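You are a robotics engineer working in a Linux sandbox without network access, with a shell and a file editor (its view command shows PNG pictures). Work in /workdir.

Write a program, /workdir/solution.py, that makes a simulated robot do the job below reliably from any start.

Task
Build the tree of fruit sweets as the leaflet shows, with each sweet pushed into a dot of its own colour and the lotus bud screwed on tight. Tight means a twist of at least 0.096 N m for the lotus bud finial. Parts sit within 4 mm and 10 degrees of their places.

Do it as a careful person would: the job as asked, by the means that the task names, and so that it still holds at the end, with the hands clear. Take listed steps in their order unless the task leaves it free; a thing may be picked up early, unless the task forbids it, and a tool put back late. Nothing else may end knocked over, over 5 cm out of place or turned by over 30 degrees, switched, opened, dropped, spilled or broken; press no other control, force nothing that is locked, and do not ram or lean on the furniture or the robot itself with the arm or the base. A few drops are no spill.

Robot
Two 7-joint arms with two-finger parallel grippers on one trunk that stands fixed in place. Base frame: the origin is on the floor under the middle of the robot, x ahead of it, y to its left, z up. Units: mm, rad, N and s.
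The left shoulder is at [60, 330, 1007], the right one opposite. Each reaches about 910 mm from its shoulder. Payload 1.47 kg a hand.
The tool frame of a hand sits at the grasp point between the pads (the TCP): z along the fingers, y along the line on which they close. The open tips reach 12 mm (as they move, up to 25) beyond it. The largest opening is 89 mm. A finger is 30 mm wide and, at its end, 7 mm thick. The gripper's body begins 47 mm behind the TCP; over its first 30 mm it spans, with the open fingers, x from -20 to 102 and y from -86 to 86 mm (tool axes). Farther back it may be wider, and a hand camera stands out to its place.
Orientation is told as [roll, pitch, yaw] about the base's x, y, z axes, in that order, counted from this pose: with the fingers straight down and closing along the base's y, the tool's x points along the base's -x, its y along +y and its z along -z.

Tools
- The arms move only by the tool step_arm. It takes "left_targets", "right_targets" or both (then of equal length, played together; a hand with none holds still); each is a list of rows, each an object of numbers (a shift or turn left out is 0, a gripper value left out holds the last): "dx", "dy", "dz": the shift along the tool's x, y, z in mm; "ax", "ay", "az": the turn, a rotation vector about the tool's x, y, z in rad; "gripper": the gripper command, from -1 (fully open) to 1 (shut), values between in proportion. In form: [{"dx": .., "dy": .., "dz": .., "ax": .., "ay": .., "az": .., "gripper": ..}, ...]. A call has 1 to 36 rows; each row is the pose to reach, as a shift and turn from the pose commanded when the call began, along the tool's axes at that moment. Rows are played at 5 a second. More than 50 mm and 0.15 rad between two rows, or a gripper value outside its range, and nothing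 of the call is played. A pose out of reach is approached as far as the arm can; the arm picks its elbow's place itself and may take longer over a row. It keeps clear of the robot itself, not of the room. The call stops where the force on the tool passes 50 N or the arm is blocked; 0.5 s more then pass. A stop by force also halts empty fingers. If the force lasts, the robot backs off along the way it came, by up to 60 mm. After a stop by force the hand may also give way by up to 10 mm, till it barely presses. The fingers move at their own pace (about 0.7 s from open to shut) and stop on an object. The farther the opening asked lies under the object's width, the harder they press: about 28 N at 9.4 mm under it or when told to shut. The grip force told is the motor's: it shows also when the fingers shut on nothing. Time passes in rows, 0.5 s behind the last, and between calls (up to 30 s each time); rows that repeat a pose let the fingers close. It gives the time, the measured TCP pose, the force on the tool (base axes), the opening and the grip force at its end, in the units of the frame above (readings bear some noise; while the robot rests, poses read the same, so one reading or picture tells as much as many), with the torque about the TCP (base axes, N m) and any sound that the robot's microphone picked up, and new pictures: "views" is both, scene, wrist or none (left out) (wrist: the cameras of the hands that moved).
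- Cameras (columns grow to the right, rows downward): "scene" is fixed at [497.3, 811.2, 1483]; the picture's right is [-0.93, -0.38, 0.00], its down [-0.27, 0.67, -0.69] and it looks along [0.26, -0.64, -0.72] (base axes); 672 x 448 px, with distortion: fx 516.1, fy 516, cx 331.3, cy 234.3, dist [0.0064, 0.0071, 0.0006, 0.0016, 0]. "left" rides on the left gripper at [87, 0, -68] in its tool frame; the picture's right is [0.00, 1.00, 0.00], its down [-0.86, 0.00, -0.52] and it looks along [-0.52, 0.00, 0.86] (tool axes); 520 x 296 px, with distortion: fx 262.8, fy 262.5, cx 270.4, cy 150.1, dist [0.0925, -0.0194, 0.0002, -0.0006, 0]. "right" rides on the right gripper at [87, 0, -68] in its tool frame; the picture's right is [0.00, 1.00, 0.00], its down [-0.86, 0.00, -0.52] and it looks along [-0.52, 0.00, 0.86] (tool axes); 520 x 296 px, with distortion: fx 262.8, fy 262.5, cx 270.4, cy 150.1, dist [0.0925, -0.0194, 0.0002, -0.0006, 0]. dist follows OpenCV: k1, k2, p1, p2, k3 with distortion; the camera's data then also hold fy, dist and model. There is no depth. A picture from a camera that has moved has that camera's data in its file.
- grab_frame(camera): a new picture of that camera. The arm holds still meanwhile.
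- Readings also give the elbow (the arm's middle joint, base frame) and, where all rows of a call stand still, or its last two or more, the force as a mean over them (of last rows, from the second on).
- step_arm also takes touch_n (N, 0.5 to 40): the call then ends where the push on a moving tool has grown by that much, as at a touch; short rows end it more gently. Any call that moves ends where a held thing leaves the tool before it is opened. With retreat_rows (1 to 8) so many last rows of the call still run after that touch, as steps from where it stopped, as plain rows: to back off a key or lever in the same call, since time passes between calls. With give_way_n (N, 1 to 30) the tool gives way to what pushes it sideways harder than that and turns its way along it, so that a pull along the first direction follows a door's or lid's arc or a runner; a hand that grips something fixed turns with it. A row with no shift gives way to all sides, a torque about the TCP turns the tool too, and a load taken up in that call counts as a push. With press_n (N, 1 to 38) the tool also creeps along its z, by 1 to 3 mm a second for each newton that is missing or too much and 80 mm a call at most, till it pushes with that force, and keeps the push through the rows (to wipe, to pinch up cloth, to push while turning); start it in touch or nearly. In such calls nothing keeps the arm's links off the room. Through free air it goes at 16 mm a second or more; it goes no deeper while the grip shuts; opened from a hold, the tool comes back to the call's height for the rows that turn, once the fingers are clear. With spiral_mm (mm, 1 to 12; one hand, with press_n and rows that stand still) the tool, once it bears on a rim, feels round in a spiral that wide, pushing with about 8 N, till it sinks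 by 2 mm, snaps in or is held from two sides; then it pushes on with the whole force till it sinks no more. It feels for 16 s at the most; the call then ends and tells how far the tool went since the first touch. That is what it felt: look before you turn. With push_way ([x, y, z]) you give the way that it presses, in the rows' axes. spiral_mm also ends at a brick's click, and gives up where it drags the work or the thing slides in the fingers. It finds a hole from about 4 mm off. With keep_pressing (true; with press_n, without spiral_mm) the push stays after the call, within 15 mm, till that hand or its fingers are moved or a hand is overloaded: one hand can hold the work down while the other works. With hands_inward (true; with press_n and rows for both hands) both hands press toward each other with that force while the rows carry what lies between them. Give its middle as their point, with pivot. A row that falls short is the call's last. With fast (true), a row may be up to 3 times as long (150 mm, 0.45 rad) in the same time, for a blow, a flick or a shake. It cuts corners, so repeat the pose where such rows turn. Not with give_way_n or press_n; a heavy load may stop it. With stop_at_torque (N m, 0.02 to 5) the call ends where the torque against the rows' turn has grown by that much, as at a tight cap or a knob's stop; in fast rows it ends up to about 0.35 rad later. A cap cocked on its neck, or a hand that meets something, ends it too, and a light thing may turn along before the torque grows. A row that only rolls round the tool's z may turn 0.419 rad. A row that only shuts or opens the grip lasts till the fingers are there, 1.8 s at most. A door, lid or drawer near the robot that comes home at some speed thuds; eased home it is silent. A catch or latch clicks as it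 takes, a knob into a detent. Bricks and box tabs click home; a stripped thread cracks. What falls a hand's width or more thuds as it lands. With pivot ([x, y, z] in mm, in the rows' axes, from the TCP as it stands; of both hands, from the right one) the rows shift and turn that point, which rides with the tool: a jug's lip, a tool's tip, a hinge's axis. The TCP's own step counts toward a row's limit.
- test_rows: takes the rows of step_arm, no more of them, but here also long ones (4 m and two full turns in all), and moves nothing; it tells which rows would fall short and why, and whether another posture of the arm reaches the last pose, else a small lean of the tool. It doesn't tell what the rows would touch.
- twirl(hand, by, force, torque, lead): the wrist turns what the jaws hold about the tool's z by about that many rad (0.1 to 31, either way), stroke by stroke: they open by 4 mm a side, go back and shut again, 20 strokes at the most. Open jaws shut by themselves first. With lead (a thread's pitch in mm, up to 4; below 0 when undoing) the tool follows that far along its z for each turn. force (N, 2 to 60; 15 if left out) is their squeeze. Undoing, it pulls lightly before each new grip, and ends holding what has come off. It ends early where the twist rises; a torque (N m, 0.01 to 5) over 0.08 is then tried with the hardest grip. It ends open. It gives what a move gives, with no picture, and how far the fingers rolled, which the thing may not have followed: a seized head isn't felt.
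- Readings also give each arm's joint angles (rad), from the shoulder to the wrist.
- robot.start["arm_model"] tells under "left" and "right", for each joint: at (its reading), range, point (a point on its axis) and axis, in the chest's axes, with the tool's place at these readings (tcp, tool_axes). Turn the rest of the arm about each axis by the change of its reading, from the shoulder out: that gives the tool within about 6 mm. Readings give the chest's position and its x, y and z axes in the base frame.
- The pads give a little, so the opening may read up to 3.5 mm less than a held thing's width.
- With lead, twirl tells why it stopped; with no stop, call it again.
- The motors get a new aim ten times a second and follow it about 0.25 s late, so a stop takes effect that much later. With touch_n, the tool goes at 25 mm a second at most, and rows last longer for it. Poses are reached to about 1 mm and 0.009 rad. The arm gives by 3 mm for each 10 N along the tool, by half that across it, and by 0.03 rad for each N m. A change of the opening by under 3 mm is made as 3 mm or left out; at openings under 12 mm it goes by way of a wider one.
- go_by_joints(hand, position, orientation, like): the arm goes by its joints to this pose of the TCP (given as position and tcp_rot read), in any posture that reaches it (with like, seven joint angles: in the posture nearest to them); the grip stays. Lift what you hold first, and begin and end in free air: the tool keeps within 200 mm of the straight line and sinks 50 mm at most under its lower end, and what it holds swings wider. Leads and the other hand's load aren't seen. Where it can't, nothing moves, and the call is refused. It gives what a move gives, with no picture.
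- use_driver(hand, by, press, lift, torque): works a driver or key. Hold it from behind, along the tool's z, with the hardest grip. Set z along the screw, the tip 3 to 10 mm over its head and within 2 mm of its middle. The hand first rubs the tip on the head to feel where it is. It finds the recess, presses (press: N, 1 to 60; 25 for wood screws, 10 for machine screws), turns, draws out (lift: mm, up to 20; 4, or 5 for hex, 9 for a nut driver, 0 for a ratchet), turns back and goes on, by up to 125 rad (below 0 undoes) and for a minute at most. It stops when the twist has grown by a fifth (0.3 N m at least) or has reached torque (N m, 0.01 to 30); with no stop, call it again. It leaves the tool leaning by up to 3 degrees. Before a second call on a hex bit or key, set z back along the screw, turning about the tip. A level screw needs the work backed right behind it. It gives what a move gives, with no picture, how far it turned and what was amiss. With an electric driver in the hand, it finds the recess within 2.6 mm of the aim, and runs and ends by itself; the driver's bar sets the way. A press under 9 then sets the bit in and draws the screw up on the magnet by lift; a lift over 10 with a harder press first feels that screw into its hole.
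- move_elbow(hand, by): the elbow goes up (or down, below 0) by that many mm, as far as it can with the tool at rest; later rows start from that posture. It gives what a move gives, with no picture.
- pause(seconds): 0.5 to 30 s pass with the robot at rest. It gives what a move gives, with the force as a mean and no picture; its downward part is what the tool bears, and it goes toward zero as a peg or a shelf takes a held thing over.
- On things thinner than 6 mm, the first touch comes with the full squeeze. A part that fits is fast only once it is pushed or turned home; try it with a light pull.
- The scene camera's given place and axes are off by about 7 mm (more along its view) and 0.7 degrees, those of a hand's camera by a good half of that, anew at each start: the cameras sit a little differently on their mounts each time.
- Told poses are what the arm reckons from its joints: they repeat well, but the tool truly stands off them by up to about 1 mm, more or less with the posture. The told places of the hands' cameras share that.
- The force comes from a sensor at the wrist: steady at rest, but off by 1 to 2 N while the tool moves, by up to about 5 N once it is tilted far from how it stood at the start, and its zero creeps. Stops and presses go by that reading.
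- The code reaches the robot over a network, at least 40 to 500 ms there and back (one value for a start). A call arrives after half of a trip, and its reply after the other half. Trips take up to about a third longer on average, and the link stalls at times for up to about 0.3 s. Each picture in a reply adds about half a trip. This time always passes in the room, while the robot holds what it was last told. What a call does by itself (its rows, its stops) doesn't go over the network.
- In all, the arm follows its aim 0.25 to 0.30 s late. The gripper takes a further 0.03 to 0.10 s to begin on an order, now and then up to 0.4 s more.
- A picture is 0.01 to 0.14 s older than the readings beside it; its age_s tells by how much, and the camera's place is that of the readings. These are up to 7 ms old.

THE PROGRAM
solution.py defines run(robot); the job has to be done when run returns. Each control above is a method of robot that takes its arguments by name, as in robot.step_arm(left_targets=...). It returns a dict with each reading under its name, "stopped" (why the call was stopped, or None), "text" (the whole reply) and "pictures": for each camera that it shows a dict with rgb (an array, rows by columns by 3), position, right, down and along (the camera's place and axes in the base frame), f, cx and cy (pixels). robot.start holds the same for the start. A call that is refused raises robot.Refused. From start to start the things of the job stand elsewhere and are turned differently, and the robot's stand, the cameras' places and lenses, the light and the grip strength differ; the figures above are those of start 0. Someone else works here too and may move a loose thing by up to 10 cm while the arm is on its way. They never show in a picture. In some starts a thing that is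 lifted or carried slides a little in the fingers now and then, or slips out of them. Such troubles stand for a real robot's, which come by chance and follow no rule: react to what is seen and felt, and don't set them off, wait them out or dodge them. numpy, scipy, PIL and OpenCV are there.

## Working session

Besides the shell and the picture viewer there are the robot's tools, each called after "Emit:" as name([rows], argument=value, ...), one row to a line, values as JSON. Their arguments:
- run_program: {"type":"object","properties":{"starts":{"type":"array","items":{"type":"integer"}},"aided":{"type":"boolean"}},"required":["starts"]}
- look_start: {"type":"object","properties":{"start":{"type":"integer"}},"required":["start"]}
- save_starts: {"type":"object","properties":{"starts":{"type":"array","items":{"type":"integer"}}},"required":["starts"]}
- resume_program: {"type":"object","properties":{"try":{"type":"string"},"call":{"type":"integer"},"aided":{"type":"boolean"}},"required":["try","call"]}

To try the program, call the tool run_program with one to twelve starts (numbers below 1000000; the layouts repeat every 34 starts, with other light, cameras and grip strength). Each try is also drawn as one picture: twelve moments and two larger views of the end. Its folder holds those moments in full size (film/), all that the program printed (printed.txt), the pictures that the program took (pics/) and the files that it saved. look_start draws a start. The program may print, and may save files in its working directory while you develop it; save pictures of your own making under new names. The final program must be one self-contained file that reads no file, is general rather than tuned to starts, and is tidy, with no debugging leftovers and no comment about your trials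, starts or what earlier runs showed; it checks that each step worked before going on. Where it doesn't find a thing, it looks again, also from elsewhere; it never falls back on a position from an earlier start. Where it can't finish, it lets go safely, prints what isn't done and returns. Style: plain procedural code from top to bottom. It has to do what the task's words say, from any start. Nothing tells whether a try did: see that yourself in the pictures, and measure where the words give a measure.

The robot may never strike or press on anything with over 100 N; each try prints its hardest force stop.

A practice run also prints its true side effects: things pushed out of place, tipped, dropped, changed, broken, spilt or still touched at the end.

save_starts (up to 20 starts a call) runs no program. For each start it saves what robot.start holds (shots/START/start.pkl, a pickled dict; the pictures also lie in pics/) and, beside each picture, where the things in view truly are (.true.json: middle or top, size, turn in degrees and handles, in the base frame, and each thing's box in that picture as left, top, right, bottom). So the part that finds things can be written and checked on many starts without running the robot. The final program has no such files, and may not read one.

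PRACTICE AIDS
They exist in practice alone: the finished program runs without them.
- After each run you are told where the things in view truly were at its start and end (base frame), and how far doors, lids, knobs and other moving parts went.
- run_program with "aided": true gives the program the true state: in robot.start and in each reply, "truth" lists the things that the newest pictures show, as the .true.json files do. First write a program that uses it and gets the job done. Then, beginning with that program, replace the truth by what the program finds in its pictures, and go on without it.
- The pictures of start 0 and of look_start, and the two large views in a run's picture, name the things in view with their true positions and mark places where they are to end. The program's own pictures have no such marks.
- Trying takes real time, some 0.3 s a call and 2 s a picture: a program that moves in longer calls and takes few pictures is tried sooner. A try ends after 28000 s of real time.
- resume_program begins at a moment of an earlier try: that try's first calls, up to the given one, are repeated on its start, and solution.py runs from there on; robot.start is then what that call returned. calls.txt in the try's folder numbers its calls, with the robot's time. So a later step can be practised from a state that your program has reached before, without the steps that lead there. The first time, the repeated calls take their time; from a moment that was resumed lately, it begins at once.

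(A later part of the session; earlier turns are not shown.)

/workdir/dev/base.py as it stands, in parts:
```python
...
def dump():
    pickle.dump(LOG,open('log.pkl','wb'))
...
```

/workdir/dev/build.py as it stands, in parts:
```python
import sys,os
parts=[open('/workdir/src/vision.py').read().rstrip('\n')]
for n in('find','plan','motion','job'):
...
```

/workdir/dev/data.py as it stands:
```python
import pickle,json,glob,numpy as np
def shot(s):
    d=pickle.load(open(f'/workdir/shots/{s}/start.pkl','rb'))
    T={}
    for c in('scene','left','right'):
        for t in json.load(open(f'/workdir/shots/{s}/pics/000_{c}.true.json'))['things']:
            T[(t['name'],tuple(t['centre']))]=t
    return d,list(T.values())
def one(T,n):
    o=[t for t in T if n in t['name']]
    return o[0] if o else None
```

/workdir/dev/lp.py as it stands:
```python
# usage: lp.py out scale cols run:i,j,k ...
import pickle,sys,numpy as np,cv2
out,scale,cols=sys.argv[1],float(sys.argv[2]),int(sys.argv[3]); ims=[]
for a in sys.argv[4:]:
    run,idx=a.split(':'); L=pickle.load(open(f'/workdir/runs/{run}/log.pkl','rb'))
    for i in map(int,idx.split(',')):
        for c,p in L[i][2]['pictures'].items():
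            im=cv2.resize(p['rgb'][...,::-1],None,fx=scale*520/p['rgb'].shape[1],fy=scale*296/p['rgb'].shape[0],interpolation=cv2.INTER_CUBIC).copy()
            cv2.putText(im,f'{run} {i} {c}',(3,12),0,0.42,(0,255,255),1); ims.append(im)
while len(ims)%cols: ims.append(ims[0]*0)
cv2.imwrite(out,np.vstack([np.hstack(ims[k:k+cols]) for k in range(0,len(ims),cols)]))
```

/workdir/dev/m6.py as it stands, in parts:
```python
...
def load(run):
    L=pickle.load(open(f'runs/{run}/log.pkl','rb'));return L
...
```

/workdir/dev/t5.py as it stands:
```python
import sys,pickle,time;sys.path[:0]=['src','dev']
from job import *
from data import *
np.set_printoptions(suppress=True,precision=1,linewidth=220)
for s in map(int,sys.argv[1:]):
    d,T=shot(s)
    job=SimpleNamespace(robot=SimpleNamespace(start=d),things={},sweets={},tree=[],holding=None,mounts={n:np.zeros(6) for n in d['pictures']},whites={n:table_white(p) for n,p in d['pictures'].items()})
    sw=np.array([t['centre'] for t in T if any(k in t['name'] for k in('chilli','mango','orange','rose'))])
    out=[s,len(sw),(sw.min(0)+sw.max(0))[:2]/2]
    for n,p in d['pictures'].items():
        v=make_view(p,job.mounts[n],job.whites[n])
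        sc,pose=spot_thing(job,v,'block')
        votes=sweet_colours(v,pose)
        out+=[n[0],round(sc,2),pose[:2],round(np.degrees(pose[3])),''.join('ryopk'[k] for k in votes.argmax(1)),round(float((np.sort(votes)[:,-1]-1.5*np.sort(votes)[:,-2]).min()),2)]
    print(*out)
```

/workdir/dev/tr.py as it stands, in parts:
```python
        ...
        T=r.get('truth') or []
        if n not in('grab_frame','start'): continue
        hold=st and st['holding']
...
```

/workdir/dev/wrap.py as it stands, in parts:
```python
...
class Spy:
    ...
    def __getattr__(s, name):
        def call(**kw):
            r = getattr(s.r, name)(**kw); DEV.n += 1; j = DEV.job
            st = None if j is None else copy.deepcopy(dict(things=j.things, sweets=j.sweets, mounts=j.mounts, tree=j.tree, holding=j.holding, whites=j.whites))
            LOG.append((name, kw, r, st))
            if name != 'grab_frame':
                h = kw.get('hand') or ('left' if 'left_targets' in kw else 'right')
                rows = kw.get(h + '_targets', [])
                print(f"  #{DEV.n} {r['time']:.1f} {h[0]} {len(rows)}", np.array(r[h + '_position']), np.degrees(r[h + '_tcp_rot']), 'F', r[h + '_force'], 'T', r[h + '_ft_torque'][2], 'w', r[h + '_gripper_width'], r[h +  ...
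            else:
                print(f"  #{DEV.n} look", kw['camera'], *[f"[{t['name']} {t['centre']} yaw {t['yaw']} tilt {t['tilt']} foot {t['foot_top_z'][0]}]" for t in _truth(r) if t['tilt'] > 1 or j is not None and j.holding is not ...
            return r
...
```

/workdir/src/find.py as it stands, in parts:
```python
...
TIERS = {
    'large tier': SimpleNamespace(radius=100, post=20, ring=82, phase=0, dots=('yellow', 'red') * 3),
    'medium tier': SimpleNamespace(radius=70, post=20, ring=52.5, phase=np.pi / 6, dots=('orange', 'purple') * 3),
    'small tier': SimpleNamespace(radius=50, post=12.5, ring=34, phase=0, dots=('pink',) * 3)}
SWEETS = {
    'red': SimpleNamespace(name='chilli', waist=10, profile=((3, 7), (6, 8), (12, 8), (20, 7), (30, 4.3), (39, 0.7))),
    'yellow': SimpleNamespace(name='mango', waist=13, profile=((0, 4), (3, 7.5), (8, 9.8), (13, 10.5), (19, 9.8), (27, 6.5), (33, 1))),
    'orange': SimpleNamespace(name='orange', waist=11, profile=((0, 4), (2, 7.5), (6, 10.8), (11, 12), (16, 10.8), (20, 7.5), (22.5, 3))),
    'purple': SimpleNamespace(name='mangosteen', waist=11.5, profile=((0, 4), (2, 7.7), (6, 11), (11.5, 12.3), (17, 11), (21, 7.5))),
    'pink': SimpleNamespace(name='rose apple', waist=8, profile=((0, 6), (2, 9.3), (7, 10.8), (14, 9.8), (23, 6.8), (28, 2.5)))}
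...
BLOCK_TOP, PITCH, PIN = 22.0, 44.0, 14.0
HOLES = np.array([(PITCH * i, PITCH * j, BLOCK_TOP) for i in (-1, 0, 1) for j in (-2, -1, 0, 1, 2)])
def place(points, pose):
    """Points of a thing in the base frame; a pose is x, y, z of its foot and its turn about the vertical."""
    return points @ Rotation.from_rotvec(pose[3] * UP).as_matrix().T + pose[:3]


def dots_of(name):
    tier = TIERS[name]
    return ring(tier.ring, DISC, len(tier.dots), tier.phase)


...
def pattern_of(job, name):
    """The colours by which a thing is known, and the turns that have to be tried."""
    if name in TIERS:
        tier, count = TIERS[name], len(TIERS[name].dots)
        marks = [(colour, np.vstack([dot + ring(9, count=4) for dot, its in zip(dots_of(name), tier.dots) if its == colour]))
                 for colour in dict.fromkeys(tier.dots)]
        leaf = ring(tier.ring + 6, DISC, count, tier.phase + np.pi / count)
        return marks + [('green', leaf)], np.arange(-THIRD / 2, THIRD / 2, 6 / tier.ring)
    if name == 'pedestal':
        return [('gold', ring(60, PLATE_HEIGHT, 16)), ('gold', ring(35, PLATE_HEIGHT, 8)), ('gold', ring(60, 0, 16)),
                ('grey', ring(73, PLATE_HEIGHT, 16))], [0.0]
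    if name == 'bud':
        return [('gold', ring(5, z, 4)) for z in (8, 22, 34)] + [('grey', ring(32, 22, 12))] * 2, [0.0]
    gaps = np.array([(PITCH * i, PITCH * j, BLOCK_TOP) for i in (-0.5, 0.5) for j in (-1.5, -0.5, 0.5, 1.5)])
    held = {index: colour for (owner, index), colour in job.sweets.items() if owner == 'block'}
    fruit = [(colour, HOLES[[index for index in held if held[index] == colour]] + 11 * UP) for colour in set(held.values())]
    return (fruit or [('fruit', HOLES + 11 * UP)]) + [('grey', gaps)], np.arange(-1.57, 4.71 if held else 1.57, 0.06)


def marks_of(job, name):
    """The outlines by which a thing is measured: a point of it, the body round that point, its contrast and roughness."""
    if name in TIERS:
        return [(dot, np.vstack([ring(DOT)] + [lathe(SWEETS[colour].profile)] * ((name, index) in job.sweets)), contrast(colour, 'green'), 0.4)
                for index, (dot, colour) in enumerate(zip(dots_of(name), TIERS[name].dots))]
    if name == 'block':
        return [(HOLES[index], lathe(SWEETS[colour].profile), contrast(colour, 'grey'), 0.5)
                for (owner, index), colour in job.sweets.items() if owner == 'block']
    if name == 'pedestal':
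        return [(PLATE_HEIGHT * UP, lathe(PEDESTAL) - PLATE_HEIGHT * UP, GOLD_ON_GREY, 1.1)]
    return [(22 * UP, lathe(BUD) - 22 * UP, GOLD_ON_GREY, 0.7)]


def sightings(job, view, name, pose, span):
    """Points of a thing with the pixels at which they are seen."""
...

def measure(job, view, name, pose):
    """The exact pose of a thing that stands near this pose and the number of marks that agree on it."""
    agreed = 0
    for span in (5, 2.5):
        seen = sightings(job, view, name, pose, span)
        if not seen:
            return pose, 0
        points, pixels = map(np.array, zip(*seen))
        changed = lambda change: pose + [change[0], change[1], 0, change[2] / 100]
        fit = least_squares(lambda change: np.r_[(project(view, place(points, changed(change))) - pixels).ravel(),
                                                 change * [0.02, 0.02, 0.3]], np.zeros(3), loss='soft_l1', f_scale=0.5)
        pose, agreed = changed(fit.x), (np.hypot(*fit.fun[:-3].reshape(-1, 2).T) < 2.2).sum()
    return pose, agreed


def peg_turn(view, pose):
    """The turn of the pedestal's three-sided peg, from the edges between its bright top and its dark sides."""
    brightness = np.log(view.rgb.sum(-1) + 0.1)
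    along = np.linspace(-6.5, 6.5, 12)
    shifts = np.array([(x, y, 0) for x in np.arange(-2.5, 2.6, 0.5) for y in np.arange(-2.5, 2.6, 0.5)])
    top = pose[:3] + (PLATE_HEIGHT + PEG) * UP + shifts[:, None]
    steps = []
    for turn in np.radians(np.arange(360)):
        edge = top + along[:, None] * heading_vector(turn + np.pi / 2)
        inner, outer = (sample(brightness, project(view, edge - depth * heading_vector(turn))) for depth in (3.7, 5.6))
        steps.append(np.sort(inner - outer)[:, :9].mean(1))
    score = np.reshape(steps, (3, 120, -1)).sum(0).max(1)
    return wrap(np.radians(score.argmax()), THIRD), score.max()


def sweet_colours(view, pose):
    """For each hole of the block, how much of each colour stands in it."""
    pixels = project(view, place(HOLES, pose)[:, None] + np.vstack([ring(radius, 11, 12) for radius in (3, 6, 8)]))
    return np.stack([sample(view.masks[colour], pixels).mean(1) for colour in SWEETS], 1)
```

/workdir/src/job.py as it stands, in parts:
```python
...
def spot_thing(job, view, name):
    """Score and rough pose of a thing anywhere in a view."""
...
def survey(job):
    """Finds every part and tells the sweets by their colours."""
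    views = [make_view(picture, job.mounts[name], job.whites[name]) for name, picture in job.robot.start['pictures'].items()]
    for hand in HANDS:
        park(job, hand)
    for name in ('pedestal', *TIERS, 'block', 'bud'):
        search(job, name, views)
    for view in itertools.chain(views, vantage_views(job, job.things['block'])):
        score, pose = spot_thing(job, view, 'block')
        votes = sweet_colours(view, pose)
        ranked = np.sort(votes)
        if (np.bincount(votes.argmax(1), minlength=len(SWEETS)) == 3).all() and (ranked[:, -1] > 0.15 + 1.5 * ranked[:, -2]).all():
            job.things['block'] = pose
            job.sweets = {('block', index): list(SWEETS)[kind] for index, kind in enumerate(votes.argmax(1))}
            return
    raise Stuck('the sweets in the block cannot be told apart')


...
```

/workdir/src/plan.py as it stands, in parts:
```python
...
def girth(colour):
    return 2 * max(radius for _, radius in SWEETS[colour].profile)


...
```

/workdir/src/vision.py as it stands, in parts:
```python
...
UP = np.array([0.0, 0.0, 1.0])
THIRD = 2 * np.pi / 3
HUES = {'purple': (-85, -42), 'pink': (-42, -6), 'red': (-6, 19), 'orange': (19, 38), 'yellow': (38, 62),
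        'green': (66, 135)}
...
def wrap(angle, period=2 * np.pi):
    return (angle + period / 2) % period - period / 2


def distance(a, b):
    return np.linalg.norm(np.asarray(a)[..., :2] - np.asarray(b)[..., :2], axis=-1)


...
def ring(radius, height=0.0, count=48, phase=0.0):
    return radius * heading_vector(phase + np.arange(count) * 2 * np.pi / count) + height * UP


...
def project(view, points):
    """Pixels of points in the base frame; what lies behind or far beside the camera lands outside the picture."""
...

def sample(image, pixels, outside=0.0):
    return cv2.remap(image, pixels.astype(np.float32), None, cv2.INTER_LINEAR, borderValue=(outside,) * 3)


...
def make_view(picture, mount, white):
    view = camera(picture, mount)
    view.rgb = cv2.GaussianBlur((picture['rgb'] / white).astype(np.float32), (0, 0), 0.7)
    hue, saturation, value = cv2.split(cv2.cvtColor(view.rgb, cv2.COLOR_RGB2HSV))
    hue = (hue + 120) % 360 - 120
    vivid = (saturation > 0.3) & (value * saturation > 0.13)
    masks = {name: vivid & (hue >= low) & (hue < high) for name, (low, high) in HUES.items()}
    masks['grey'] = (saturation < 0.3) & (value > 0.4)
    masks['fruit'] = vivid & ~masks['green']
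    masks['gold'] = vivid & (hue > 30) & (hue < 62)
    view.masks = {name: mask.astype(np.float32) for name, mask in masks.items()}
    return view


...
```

```bash
cd /workdir && cat > dev/t7.py <<'EOF'
import pickle,sys,numpy as np,cv2
sys.path[:0]=['src']
from job import *
np.set_printoptions(suppress=True,precision=2,linewidth=220)
for run in('011_start4','011_start5'):
    L=pickle.load(open(f'runs/{run}/log.pkl','rb'))
    for i in(4,16):
        job=SimpleNamespace(**L[i][3]); c=L[i][1]['camera']
        v=make_view(L[i][2]['pictures'][c],job.mounts[c],job.whites[c])
        sc,pose=spot_thing(job,v,'block'); votes=sweet_colours(v,pose)
        print(run,i,sc,pose); print(votes.T)
        px=project(v,place(HOLES,pose)+11*UP)
        hsv=cv2.cvtColor(v.rgb,cv2.COLOR_RGB2HSV)
        for k in(0,2,13):
            x,y=px[k].round().astype(int); print(k,hsv[y,x-9:x+10:3].round(2).tolist().__repr__()[:0],np.array(hsv[y,x-9:x+10:3]).T.ravel())
EOF
python dev/t7.py; python dev/lp.py v/a.png 1.4 2 011_start4:4,16
```

```text
011_start4 4 0.9630743 [ 615.   -148.    720.      0.05]
[[0.13 0.   0.17 0.   0.21 0.   0.66 0.26 0.   0.   0.9  0.14 0.81 0.03 0.  ]
 [0.06 0.92 0.03 0.78 0.   0.08 0.   0.01 0.85 0.02 0.   0.   0.   0.05 0.17]
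 [0.07 0.07 0.09 0.05 0.23 0.89 0.14 0.05 0.   0.85 0.01 0.   0.05 0.01 0.78]
 [0.04 0.   0.02 0.   0.   0.   0.   0.   0.   0.   0.   0.   0.   0.19 0.  ]
 [0.46 0.   0.32 0.   0.3  0.   0.   0.57 0.   0.   0.   0.86 0.   0.17 0.  ]]
0  [ 25.38 353.18 331.04 339.34  87.22  89.99  74.62   0.21   0.65   0.82   0.71   0.73   0.69   0.49   0.77   0.45   0.47   0.44   0.72   0.77   0.55]
2  [ 11.44   3.74  54.4   17.13 318.3  325.49 319.43   0.27   0.73   0.66   0.45   0.86   0.69   0.8    0.73   0.43   0.43   0.41   0.46   0.51   0.5 ]
13  [ 91.1   93.22  93.13  84.24 315.8  314.39  24.84   0.77   0.97   0.94   0.67   0.64   0.68   0.18   0.59   0.67   0.68   0.49   0.4    0.42   0.67]
011_start4 16 0.97635394 [ 612.   -148.    720.      0.05]
[[0.09 0.   0.21 0.   0.67 0.   0.64 0.57 0.   0.   0.81 0.35 0.58 0.04 0.  ]
 [0.02 0.66 0.01 0.75 0.   0.06 0.   0.   0.9  0.01 0.   0.   0.   0.03 0.04]
 [0.03 0.3  0.08 0.14 0.08 0.94 0.13 0.02 0.03 0.98 0.1  0.   0.   0.07 0.87]
 [0.05 0.   0.03 0.   0.   0.   0.   0.   0.   0.   0.   0.   0.   0.16 0.  ]
 [0.66 0.   0.48 0.   0.05 0.   0.   0.36 0.   0.   0.   0.62 0.   0.24 0.  ]]
0  [282.3  344.7  330.24 327.55 333.81 319.49 321.12   0.03   0.14   0.7    0.75   0.68   0.75   0.61   1.33   0.81   0.42   0.44   0.41   0.43   0.43]
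2  [309.86   6.63 352.77 338.46 321.73 323.8  315.3    0.02   0.27   0.73   0.79   0.82   0.72   0.1    1.28   0.68   0.38   0.4    0.45   0.47   1.09]
13  [344.28   3.89  18.32 320.61 313.86 308.12   3.91   0.51   0.5    0.45   0.72   0.67   0.1    0.02   0.5    0.37   0.34   0.35   0.38   0.98   1.22]
011_start5 4 0.9540716 [627.   -94.   720.     0.17]
[[0.1  0.   0.07 0.   0.1  0.   0.68 0.18 0.   0.   0.67 0.17 0.87 0.01 0.  ]
 [0.04 0.73 0.01 0.93 0.   0.13 0.   0.   1.   0.1  0.   0.   0.   0.03 0.09]
 [0.07 0.16 0.01 0.03 0.   0.8  0.05 0.   0.   0.88 0.05 0.05 0.06 0.   0.88]
 [0.03 0.   0.15 0.   0.   0.   0.   0.   0.   0.   0.   0.   0.   0.34 0.  ]
 [0.32 0.   0.32 0.   0.9  0.   0.   0.8  0.   0.   0.   0.73 0.   0.03 0.  ]]
0  [341.    32.49  61.77 335.65 330.22 318.52 318.48   0.86   0.65   0.6    0.66   0.62   0.53   0.05   0.38   0.37   0.42   0.41   0.41   0.44   1.19]
2  [ 22.31  95.63  96.26  94.63   9.17 315.7  335.45   0.42   0.88   0.9    0.81   0.33   0.86   0.2    0.39   0.7    0.69   0.67   0.47   0.5    0.84]
13  [ 13.03  92.36  93.97  95.33  67.89 304.49 305.03   0.57   0.8    0.81   0.9    0.43   0.8    0.84   0.38   0.58   0.56   0.63   0.36   0.45   0.45]
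011_start5 16 0.9553092 [627.   -94.   720.     0.17]
[[0.04 0.   0.03 0.   0.14 0.   0.62 0.41 0.   0.   0.5  0.38 0.64 0.04 0.  ]
 [0.01 0.65 0.02 0.94 0.   0.04 0.   0.   1.   0.14 0.   0.   0.   0.   0.13]
 [0.06 0.25 0.   0.05 0.   0.91 0.   0.   0.   0.86 0.   0.   0.02 0.02 0.87]
 [0.1  0.   0.07 0.   0.   0.   0.   0.   0.   0.   0.   0.   0.   0.1  0.  ]
 [0.44 0.   0.51 0.   0.84 0.   0.   0.58 0.   0.   0.   0.51 0.   0.19 0.  ]]
0  [351.35 333.67 331.6  318.01 314.32 311.65 352.9    0.43   0.8    0.76   0.83   0.69   0.06   0.03   0.47   0.38   0.37   0.39   0.39   1.12   1.32]
2  [345.8   36.68  75.66   4.87 322.24 325.92 341.79   0.45   0.51   0.51   0.28   0.62   0.46   0.04   0.49   0.42   0.47   0.39   0.43   0.57   1.17]
13  [334.52 333.85  93.82  96.41  85.8  308.23 319.97   0.18   0.68   0.75   0.83   0.43   0.77   0.16   0.88   0.4    0.65   0.69   0.51   0.42   0.79]
```

View /workdir/v/a.png

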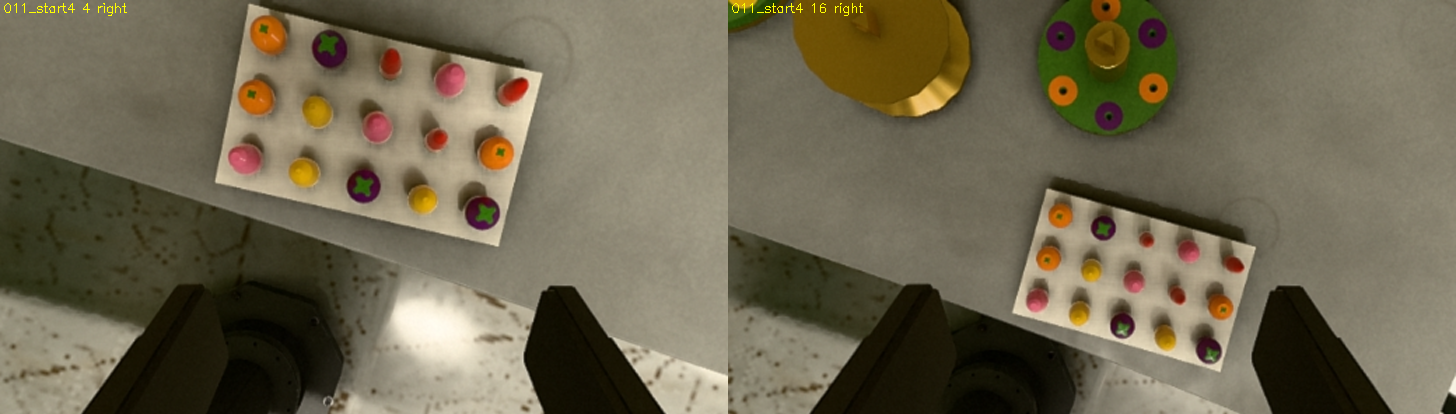

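```bash
cd /workdir && cat > dev/col.py <<'EOF'
import pickle,sys,numpy as np,cv2,glob
sys.path[:0]=['src']
from job import *
NAMES={'chilli sweet':'red','mango sweet':'yellow','orange sweet':'orange','mangosteen sweet':'purple','rose apple sweet':'pink'}
S={}
def add(k,v,px):
    px=px.reshape(-1,2); ok=(px[:,0]>2)&(px[:,0]<517)&(px[:,1]>2)&(px[:,1]<170)
    if ok.any(): S.setdefault(k,[]).append(sample(v.rgb,px[ok][None])[0])
for f in sorted(glob.glob('runs/01[01]_*/log.pkl')):
    L=pickle.load(open(f,'rb'))
    for i,(n,kw,r,st) in enumerate(L):
        if n!='grab_frame' or kw['camera']=='scene' or not st or not st['mounts'][kw['camera']].any(): continue
        c=kw['camera']; v=make_view(r['pictures'][c],st['mounts'][c],st['whites'][c])
        if v.origin[2]>1010: continue
        for t in r['truth']:
            p=np.array(t['centre'])
            if t['name'] in NAMES and t['foot_top_z'][0]<729 and t['tilt']==0:
                col=NAMES[t['name']]; p[2]=742+SWEETS[col].waist
                add(col+' sweet',v,project(v,p+ring(girth(col)*.3,0,10)))
            if 'tier' in t['name'] and t['foot_top_z'][0]<722:
                name=t['name'].replace(' leaf',''); pose=np.array([*p[:2],720,np.radians(t['yaw']+90)])
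                for d,col in zip(place(dots_of(name),pose),TIERS[name].dots): add(col+' dot',v,project(v,d+ring(9,0,8)))
                add('leaf',v,project(v,place(ring(TIERS[name].radius-6,15,len(TIERS[name].dots),TIERS[name].phase+np.pi/len(TIERS[name].dots)),pose)))
            if 'pedestal' in t['name'] and not st['tree']: add('gold',v,project(v,np.r_[p[:2],772]+ring(40,0,10)))
            if 'bud' in t['name']: add('bud',v,project(v,np.r_[p[:2],742]+ring(7,0,10)))
S={k:np.vstack(v) for k,v in S.items()}; pickle.dump(S,open('dev/colours.pkl','wb'))
import matplotlib; matplotlib.use('Agg'); import matplotlib.pyplot as plt
fig,ax=plt.subplots(2,1,figsize=(14,11))
C={'red':'r','yellow':'y','orange':'darkorange','purple':'purple','pink':'hotpink','leaf':'g','gold':'saddlebrown','bud':'k'}
for k,v in S.items():
    h,s,val=cv2.cvtColor(v[None].astype(np.float32),cv2.COLOR_RGB2HSV)[0].T; h=(h+120)%360-120
    j=np.random.permutation(len(h))[:1200]
    for a,y in zip(ax,(val,s)): a.scatter(h[j],y[j],s=4 if 'dot' not in k else 10,c=C[k.split()[0]],marker='x' if 'dot' in k else 'o',linewidths=.4,alpha=.6)
    print(k,len(h),'h',np.percentile(h,[5,25,50,75,95]).round(0),'s',np.percentile(s,[5,50,95]).round(2),'v',np.percentile(val,[5,50,95]).round(2))
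ax[0].set_ylim(0,2.4)
for a in ax: a.set_xlim(-90,130); a.grid()
plt.tight_layout(); plt.savefig('v/a.png',dpi=90)
EOF
python dev/col.py
```

```text
Traceback (most recent call last):
  File "/workdir/dev/col.py", line 27, in <module>
    import matplotlib; matplotlib.use('Agg'); import matplotlib.pyplot as plt
    ^^^^^^^^^^^^^^^^^
ModuleNotFoundError: No module named 'matplotlib'
```

View /workdir/v/a.png

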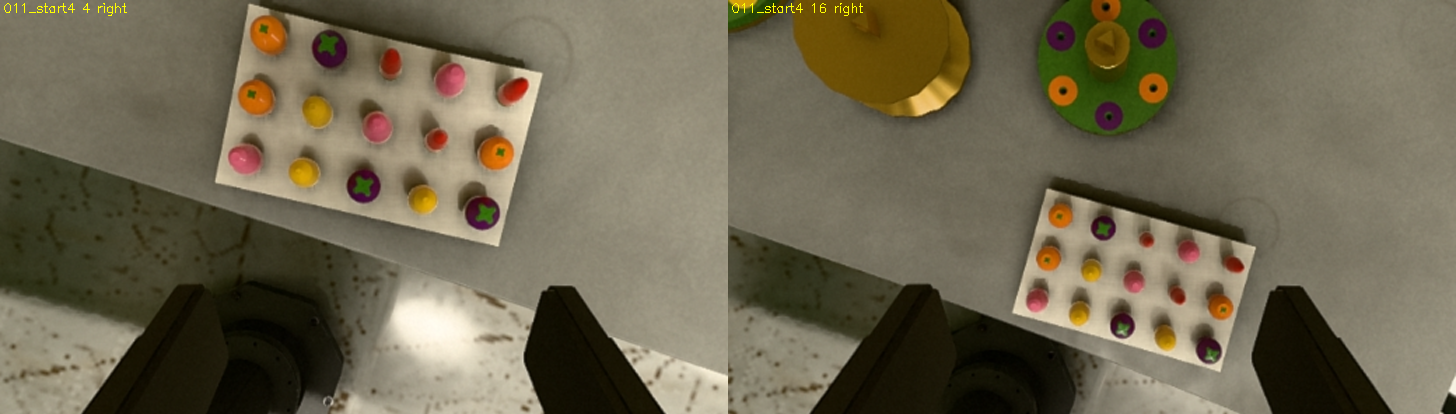

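```bash
cd /workdir && cat > dev/col2.py <<'EOF'
import pickle,numpy as np,cv2
S=pickle.load(open('dev/colours.pkl','rb'))
C={'red':(0,0,255),'yellow':(0,200,200),'orange':(0,130,255),'purple':(140,0,120),'pink':(200,130,255),'leaf':(0,160,0),'gold':(20,70,130),'bud':(0,0,0)}
im=np.full((1000,1320,3),255,np.uint8)
for h in range(-90,131,10): cv2.line(im,((h+90)*6,0),((h+90)*6,1000),(220,220,220)); cv2.putText(im,str(h),((h+90)*6,510),0,.4,(0,0,0))
for v in np.arange(0,2.4,.25): cv2.line(im,(0,int(500-v*200)),(1320,int(500-v*200)),(220,220,220)); cv2.putText(im,str(v),(0,int(500-v*200)),0,.4,(0,0,0))
for v in np.arange(0,1.1,.2): cv2.line(im,(0,int(990-v*450)),(1320,int(990-v*450)),(220,220,220))
for k,v in S.items():
    h,s,val=cv2.cvtColor(v[None].astype(np.float32),cv2.COLOR_RGB2HSV)[0].T; h=(h+120)%360-120
    for j in np.random.permutation(len(h))[:900]:
        for y in(500-val[j]*200,990-s[j]*450):
            p=(int((h[j]+90)*6),int(y)); c=C[k.split()[0]]
            cv2.drawMarker(im,p,c,0,4) if 'dot' in k else cv2.circle(im,p,1,c,-1)
    print(k,len(h),'h',np.percentile(h,[5,25,50,75,95]).round(0),'s',np.percentile(s,[5,50,95]).round(2),'v',np.percentile(val,[5,50,95]).round(2))
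cv2.imwrite('v/a.png',im)
EOF
python dev/col2.py
```

```text
gold 513 h [27. 41. 44. 45. 46.] s [0.09 0.69 0.93] v [0.83 1.48 2.34]
red dot 390 h [4. 5. 6. 7. 7.] s [0.85 0.93 0.96] v [1.34 1.67 1.78]
leaf 269 h [ 87.  93.  95.  97. 104.] s [0.39 0.7  0.87] v [0.63 0.96 1.18]
yellow dot 271 h [45. 46. 46. 46. 56.] s [0.85 0.91 0.98] v [1.66 2.02 2.21]
purple dot 247 h [-66. -66. -65. -62. -52.] s [0.59 0.72 0.92] v [0.41 0.72 0.93]
orange dot 199 h [27. 29. 29. 30. 30.] s [0.84 0.92 0.99] v [1.19 1.96 2.22]
pink dot 930 h [-23. -22. -21. -18.  44.] s [0.48 0.52 0.91] v [0.93 1.87 2.18]
yellow sweet 328 h [40. 43. 44. 45. 46.] s [0.77 0.93 0.99] v [1.12 1.42 1.92]
red sweet 497 h [ 5.  7.  8. 10. 13.] s [0.51 0.86 0.98] v [0.77 1.01 1.5 ]
purple sweet 1002 h [-64. -55. -45. -20. 109.] s [0.17 0.7  0.91] v [0.39 0.59 1.17]
orange sweet 1259 h [26. 29. 30. 31. 42.] s [0.68 0.96 0.99] v [0.99 1.48 2.07]
pink sweet 10 h [-21. -21. -20. -20. -19.] s [0.56 0.59 0.63] v [1.37 1.46 1.7 ]
```

View /workdir/v/a.png

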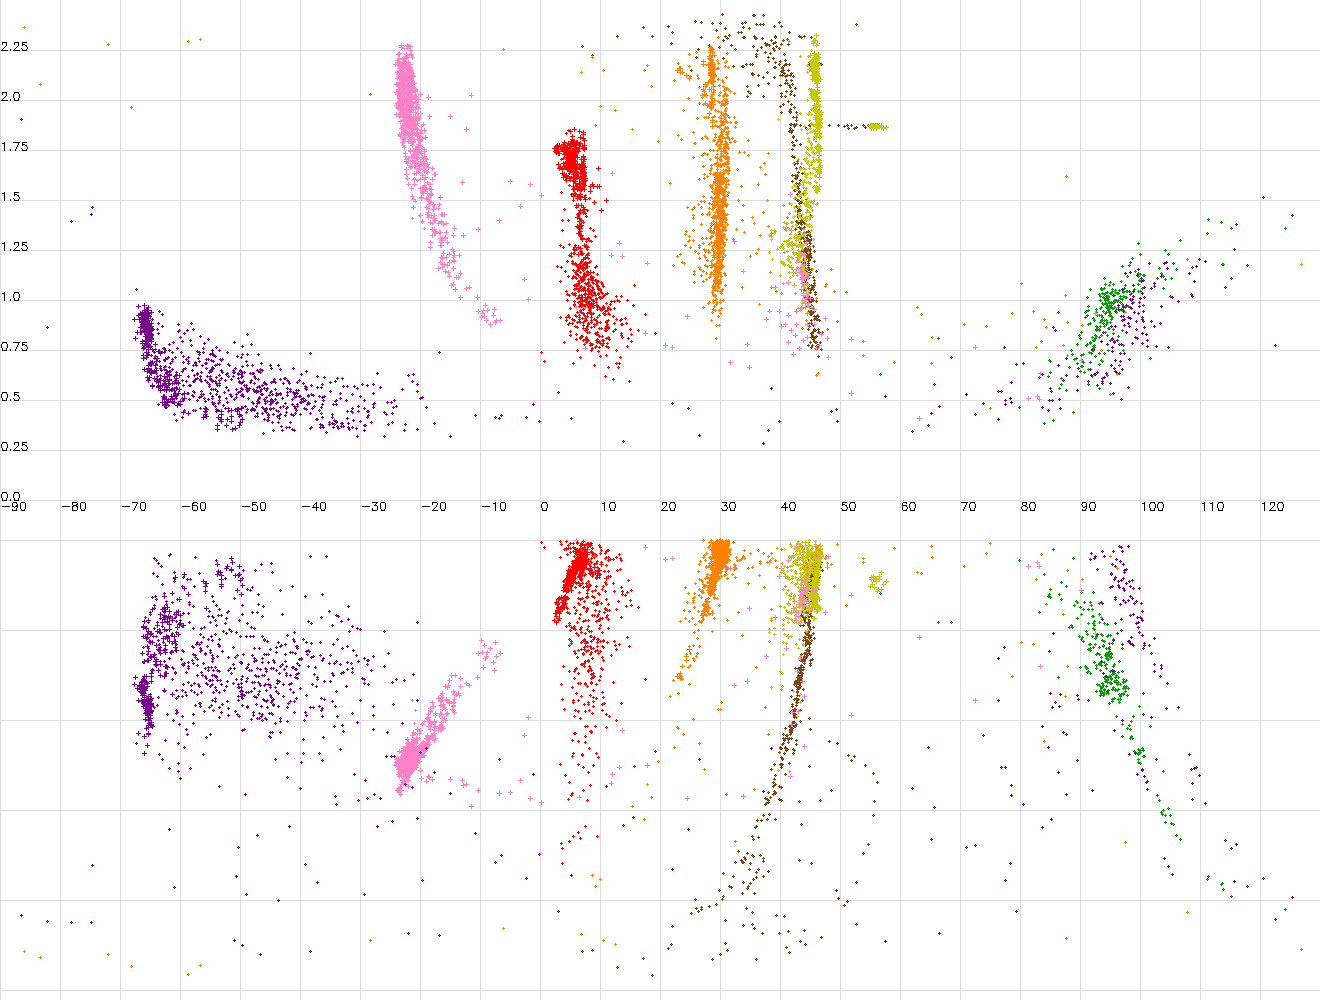

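```bash
cd /workdir && python - <<'EOF'
def sub(p,*pairs):
    s=open(p).read()
    for a,b in zip(pairs[::2],pairs[1::2]):
        assert s.count(a)==1,(p,a,s.count(a)); s=s.replace(a,b)
    open(p,'w').write(s)
def swap(p,start,end,new):
    s=open(p).read(); a=s.index(start); b=s.index(end,a) if end else len(s)
    open(p,'w').write(s[:a]+new+s[b:])
sub('src/vision.py',"""HUES = {'purple': (-85, -42), 'pink': (-42, -6), 'red': (-6, 19),""","""HUES = {'purple': (-85, -8), 'pink': (-42, -1), 'red': (-1, 19),""",
"""    masks['grey'] =""","""    dusky = value < 0.45 - 0.012 * hue
    masks['purple'] &= dusky | (hue < -42)
    masks['pink'] &= ~dusky
    filled = cv2.morphologyEx(value, cv2.MORPH_CLOSE, np.ones((13, 13), np.uint8))
    masks['hole'] = cv2.dilate(np.uint8((value < 0.7 * filled) & (filled > 0.8)), np.ones((7, 7), np.uint8))
    masks['grey'] =""")
swap('src/find.py',"    gaps = np.array(","def marks_of",'''    gaps = np.array([(PITCH * i, PITCH * j, BLOCK_TOP) for i in (-0.5, 0.5) for j in (-1.5, -0.5, 0.5, 1.5)])
    if not job.sweets:
        return [('fruit', (HOLES[:, None] + ring(5, 11, 3)).reshape(-1, 3)), ('grey', gaps)], np.arange(-1.57, 1.57, 0.06)
    kinds = np.array([job.sweets.get(('block', index), 'hole') for index in range(len(HOLES))])
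    marks = [(kind, (HOLES[kinds == kind, None] + (ring(0, 0, 1) if kind == 'hole' else ring(5, 11, 3))).reshape(-1, 3)) for kind in set(kinds)]
    return marks + [('grey', gaps)], np.arange(0, 2 * np.pi, 0.05)


''')
sub('src/find.py',"for radius in (3, 6, 8)]))","for radius in (3, 6, 9)]))")
swap('src/find.py',"def measure","def peg_turn",'''def measure(job, view, name, pose):
    """The exact pose of a thing that stands near this pose, and whether enough of the marks in view agree on it."""
    for span in (5, 2.5):
        seen = sightings(job, view, name, pose, span)
        if not seen:
            return pose, False
        points, pixels = map(np.array, zip(*seen))
        changed = lambda change: pose + [change[0], change[1], 0, change[2] / 100]
        fit = least_squares(lambda change: np.r_[(project(view, place(points, changed(change))) - pixels).ravel(),
                                                 change * [0.02, 0.02, 0.3]], np.zeros(3), loss='soft_l1', f_scale=0.5)
        pose, agreed = changed(fit.x), (np.hypot(*fit.fun[:-3].reshape(-1, 2).T) < 2.5).sum()
    in_view = sum(well_in_view(view, place(point, pose)) for point, *_ in marks_of(job, name))
    return pose, agreed >= (2 if name in TIERS else max(1, 0.45 * in_view))


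''')
sub('src/vision.py',"def sample(",'''def well_in_view(view, point, margin=25):
    rows, columns = view.picture['rgb'].shape[:2]
    column, row = project(view, point)
    return margin < column < columns - margin and margin < row < rows - margin


def sample(''')
EOF
cat > dev/t8.py <<'EOF'
# coarse and fine block poses in all logged views against the truth
import pickle,sys,numpy as np,cv2
sys.path[:0]=['src']
from job import *
np.set_printoptions(suppress=True,precision=1,linewidth=220)
for run in sys.argv[1:]:
    L=pickle.load(open(f'runs/{run}/log.pkl','rb')); true=None
    for n,kw,r,st in L:
        if st and 'block' in st['things'] and st['sweets'] and len([s for s in st['sweets'] if s[0]=='block'])==10: true=st['things']['block'].copy()
    out=[]
    for i,(n,kw,r,st) in enumerate(L):
        if n!='grab_frame' or not st or not st['sweets'] or st['holding']: continue
        job=SimpleNamespace(**st); c=kw['camera']; left=len([s for s in st['sweets'] if s[0]=='block'])
        v=make_view(r['pictures'][c],job.mounts[c],job.whites[c])
        if not any(well_in_view(v,p) for p in place(HOLES,true)): continue
        sc,pose=spot_thing(job,v,'block'); fine,ok=measure(job,v,'block',true)
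        out.append(f"{i}:n{left} v{sum(well_in_view(v,p,5) for p in place(HOLES,true))} {sc:.2f} {distance(pose,true):.0f}/{np.degrees(wrap(pose[3]-true[3])):.0f} {'T' if ok else 'f'}{distance(fine,true):.0f}")
    print(run,' | '.join(out))
EOF
(python dev/t8.py 011_start6 011_start8 > /tmp/a.txt & python dev/t8.py 011_start11 >/tmp/b.txt; wait); cat /tmp/a.txt /tmp/b.txt; (python dev/t5.py $(seq 0 16) > /tmp/a.txt &  python dev/t5.py $(seq 17 33) > /tmp/b.txt; wait); cat /tmp/a.txt /tmp/b.txt | sed 's/pypykorkyorkrpo/OK/g; s/\[[^]]*\]//g; s/ s .* r / r /' | tr '\n' ';'; python dev/t7.py | grep -A5 start
```

```text
011_start6 67:n15 v2 0.11 155/-62 f0 | 81:n15 v8 0.36 93/97 T2 | 86:n15 v11 0.71 1/-0 T2 | 88:n15 v15 0.96 7/-0 T5 | 90:n15 v14 0.91 9/-0 T7 | 92:n15 v1 0.12 537/-177 T6 | 94:n15 v12 0.52 4/2 T1 | 98:n15 v14 0.71 3/-0 T2 | 112:n14 v9 0.37 3/-0 T2 | 124:n13 v3 0.17 104/-97 T1 | 126:n13 v15 0.76 3/-0 T2 | 142:n12 v13 0.56 2/-0 T0 | 154:n11 v15 0.86 2/-0 T0 | 156:n11 v15 0.49 2/-0 T0 | 168:n10 v7 0.46 4/-0 T0 | 170:n10 v9 0.51 2/-0 T0 | 182:n9 v13 0.79 2/-0 T0 | 196:n9 v13 0.76 2/2 T0 | 200:n9 v8 0.49 3/-3 T2 | 212:n8 v7 0.45 3/2 T1 | 214:n8 v12 0.63 3/2 T2 | 228:n7 v14 0.58 3/-0 T2 | 240:n6 v9 0.28 1/-3 T1 | 242:n6 v11 0.27 1/-3 T2 | 258:n5 v12 0.75 1/2 T0 | 270:n4 v15 0.48 95/-120 T0 | 272:n4 v8 0.48 2/2 T1 | 284:n3 v14 0.94 2/-0 T0 | 300:n3 v6 0.54 99/-180 T1 | 302:n3 v6 0.41 97/88 T2 | 304:n3 v6 0.42 100/-94 T2 | 312:n3 v15 0.96 2/-0 T1 | 316:n3 v6 0.41 97/88 T2 | 324:n3 v15 0.96 2/-0 T1 | 328:n3 v6 0.42 100/-94 T2 | 336:n3 v15 0.97 2/-0 T1 | 340:n3 v6 0.41 100/-94 T2 | 348:n3 v15 0.96 2/-0 T1 | 352:n3 v6 0.41 97/88 T2
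011_start8 14:n15 v5 0.21 95/98 T1 | 23:n15 v5 0.19 95/98 T1 | 47:n15 v5 0.17 4/3 T2 | 52:n15 v10 0.62 7/0 T4 | 54:n15 v12 0.82 7/0 T5 | 56:n15 v14 0.82 7/0 T4 | 62:n15 v9 0.35 2/-3 T2 | 76:n14 v14 0.41 1/3 T1 | 92:n13 v15 0.80 1/0 T0 | 104:n12 v14 0.62 4/0 T1 | 108:n12 v12 0.41 4/0 T2 | 124:n11 v10 0.45 2/-3 T1 | 136:n10 v12 0.42 1/0 T0 | 138:n10 v14 0.76 1/0 T0 | 150:n9 v6 0.37 4/-3 T1 | 164:n9 v11 0.59 4/0 T1 | 168:n9 v10 0.54 1/-3 T2 | 180:n8 v5 0.34 95/98 T1 | 182:n8 v12 0.62 4/0 T1 | 194:n7 v5 0.31 102/92 T1 | 196:n7 v13 0.60 1/0 T1 | 210:n6 v10 0.28 1/0 T1 | 226:n5 v13 0.82 2/0 T0 | 238:n4 v5 0.40 96/-125 T0 | 240:n4 v8 0.50 1/3 T0 | 242:n4 v8 0.51 4/3 T0 | 244:n4 v8 0.50 1/3 T0 | 246:n4 v8 0.51 1/3 T0 | 248:n4 v8 0.51 1/3 T0 | 250:n4 v8 0.51 1/3 T0
011_start11 16:n15 v7 0.21 98/95 T3 | 25:n15 v5 0.15 99/107 T4 | 34:n15 v5 0.13 97/109 T4 | 43:n15 v5 0.15 99/107 T4 | 69:n15 v5 0.26 5/-2 T2 | 74:n15 v9 0.57 6/-2 T7 | 76:n15 v13 0.78 11/1 T10 | 78:n15 v14 0.82 8/1 T9 | 84:n15 v9 0.53 2/1 T2 | 98:n14 v14 0.41 2/1 T2 | 110:n13 v3 0.16 373/-24 T1 | 114:n13 v15 0.76 3/1 T0 | 130:n12 v12 0.39 1/1 T2 | 142:n11 v6 0.16 1/1 T4 | 146:n11 v10 0.39 3/1 T0 | 158:n10 v6 0.23 1/1 T1 | 160:n10 v14 0.72 1/1 T0 | 172:n9 v12 0.75 1/1 T1 | 190:n9 v12 0.62 2/-2 T3 | 202:n8 v7 0.45 101/86 T2 | 204:n8 v9 0.42 2/-2 T2 | 218:n7 v9 0.44 4/-2 T2 | 230:n6 v5 0.26 184/144 T2 | 232:n6 v13 0.58 1/-2 T2 | 248:n5 v8 0.55 1/3 T0 | 260:n4 v15 0.71 1/1 T1 | 262:n4 v13 0.72 1/3 T0 | 274:n3 v14 0.82 1/1 T0 | 292:n3 v6 0.41 98/-179 T2 | 300:n3 v15 0.94 1/1 T0 | 304:n3 v6 0.42 98/-93 T1 | 312:n3 v15 0.93 1/1 T1 | 316:n3 v6 0.41 98/-93 T2 | 324:n3 v15 0.93 1/1 T0 | 328:n3 v6 0.41 100/178 T2 | 336:n3 v15 0.93 1/1 T1 | 340:n3 v6 0.41 98/-93 T2 | 348:n3 v15 0.93 1/1 T1 | 352:n3 v6 0.41 100/178 T2 | 360:n3 v15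 0.93 1/1 T1
0 12  r 0.93  3 OK 0.39 l 0.83  3 ypykyrkyoykrpoy 0.0;1 12  r 0.97  -4 OK 0.67 l 0.75  -4 ypykyrkyoykrpoy -0.02;2 12  r 0.95  -7 OK 0.62 l 0.78  -4 ypykyrkyyykrryr 0.0;3 12  r 0.95  3 OK 0.54 l 0.85  3 rpykyrkyoykrpoy 0.0;4 12  r 0.98  6 OK 0.54 l 0.87  6 ypykyrkyoykrpyy 0.24;5 12  r 0.85  6 pypyrorkyorkrpo 0.0 l 0.88  6 OK 0.47;6 12  r 0.95  3 OK 0.52 l 0.88  3 OK 0.59;7 12  r 0.97  -4 OK 0.48 l 0.76  89 rrpyyprookyyyyy 0.0;8 12  r 0.96  6 OK 0.54 l 0.91  10 OK 0.59;9 12  r 0.94  -4 OK 0.53 l 0.89  -4 ypykyrkyoykrpoy 0.02;10 12  r 0.92  -4 OK 0.54 l 0.77  -1 rypykorkyorkrpo 0.0;11 12  r 0.97  6 OK 0.64 l 0.87  10 OK 0.14;12 12  r 0.96  3 OK 0.56 l 0.88  3 ypykyrkyoykrpoy 0.06;13 12  r 0.9  -7 OK 0.23 l 0.84  -7 ypykyrkyoykrpry 0.0;14 12  r 0.92  -14 OK 0.37 l 0.79  -11 rykyrkyoyyrpoyy 0.0;15 12  r 0.93  -4 OK 0.37 l 0.86  3 ypykyrkyoykrpoy 0.29;16 12  r 0.94  -1 OK 0.39 l 0.87  3 ypykyrkyoykryoy 0.1;17 12  r 0.97  3 OK 0.37 l 0.88  3 ypykyrkyoykryoy 0.12;18 12  r 0.95  -7 OK 0.54 l 0.87  -4 ypykyrkyoykrpoy 0.09;19 12  r 0.97  3 OK 0.72 l 0.88  3 ypykyrkyoykrpoy 0.25;20 12  r 0.95  -1 OK 0.62 l 0.88  3 OK 0.35;21 12  r 0.96  -4 OK 0.57 l 0.83  -4 ypykyrkyoykrpyy 0.15;22 12  r 0.9  -1 OK 0.1 l 0.89  -1 OK 0.29;23 12  r 0.94  -1 OK 0.55 l 0.76  -1 rypykorkyorkrpo 0.0;24 12  r 0.94  -14 OK 0.48 l 0.91  -11 OK 0.35;25 12  r 0.96  -4 OK 0.52 l 0.74  -1 rpykyrkyoykrpoy 0.0;26 12  r 0.91  -7 OK 0.23 l 0.88  -4 ypykyrkyoykrpoy 0.13;27 12  r 0.96  -1 OK 0.55 l 0.88  -1 pypykorkyorkypo 0.05;28 12  r 0.95  6 OK 0.72 l 0.91  6 OK 0.37;29 12  r 0.94  -7 OK 0.54 l 0.85  -11 ypykyrkyoykrpor 0.0;30 12  r 0.86  -7 rpypyrorkyrrkrp 0.0 l 0.91  -7 OK 0.0;31 12  r 0.89  -4 pypykorkyorkryo 0.05 l 0.91  -1 OK 0.24;32 12  r 0.93  -7 OK 0.47 l 0.86  -4 ypykyrkyoykrpoy -0.11;33 12  r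 0.96  -7 OK 0.65 l 0.85  -7 OK 0.28;011_start4 4 0.9397157 [ 612.   -148.    720.      0.11]
[[0.11 0.   0.06 0.   0.09 0.   0.65 0.14 0.   0.   0.62 0.07 0.8  0.01 0.  ]
 [0.03 0.86 0.06 0.94 0.   0.08 0.   0.   1.   0.1  0.   0.   0.05 0.01 0.08]
 [0.09 0.08 0.03 0.05 0.   0.89 0.11 0.04 0.   0.87 0.05 0.08 0.09 0.   0.89]
 [0.35 0.   0.37 0.   0.   0.   0.   0.   0.   0.   0.   0.   0.   0.44 0.  ]
 [0.09 0.   0.   0.   0.91 0.   0.   0.78 0.   0.   0.   0.82 0.   0.   0.  ]]
--
011_start4 16 0.9472206 [ 609.   -148.    720.      0.11]
[[0.03 0.   0.09 0.   0.   0.   0.63 0.2  0.   0.   0.57 0.15 0.6  0.03 0.  ]
 [0.02 0.73 0.   0.9  0.   0.03 0.   0.   0.97 0.13 0.   0.   0.   0.02 0.14]
 [0.07 0.23 0.02 0.09 0.   0.97 0.11 0.   0.02 0.87 0.16 0.01 0.01 0.04 0.86]
 [0.65 0.   0.47 0.   0.   0.   0.   0.   0.   0.   0.   0.   0.   0.35 0.  ]
 [0.   0.   0.02 0.   0.99 0.   0.   0.78 0.   0.   0.   0.81 0.   0.   0.  ]]
--
011_start5 4 0.9361675 [627.   -94.   720.     0.11]
[[0.02 0.   0.05 0.   0.13 0.   0.73 0.09 0.   0.   0.84 0.04 0.73 0.   0.  ]
 [0.02 0.86 0.   0.95 0.   0.13 0.   0.   0.98 0.06 0.   0.   0.   0.   0.07]
 [0.05 0.13 0.03 0.05 0.07 0.85 0.01 0.01 0.01 0.91 0.03 0.   0.03 0.   0.91]
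 [0.37 0.   0.38 0.   0.   0.   0.   0.   0.   0.   0.   0.   0.   0.43 0.  ]
 [0.   0.   0.   0.   0.75 0.   0.   0.84 0.   0.   0.   0.9  0.   0.   0.  ]]
--
011_start5 16 0.9373419 [627.   -94.   720.     0.11]
[[0.03 0.   0.11 0.   0.23 0.   0.68 0.19 0.   0.   0.73 0.1  0.62 0.03 0.  ]
 [0.02 0.78 0.01 0.77 0.   0.1  0.   0.   0.89 0.1  0.   0.   0.   0.01 0.07]
 [0.03 0.2  0.03 0.18 0.02 0.9  0.01 0.01 0.09 0.9  0.   0.   0.04 0.   0.93]
 [0.53 0.   0.46 0.   0.   0.   0.   0.   0.   0.   0.   0.   0.   0.4  0.  ]
 [0.   0.   0.   0.   0.69 0.   0.   0.74 0.   0.   0.   0.83 0.   0.   0.  ]]
```

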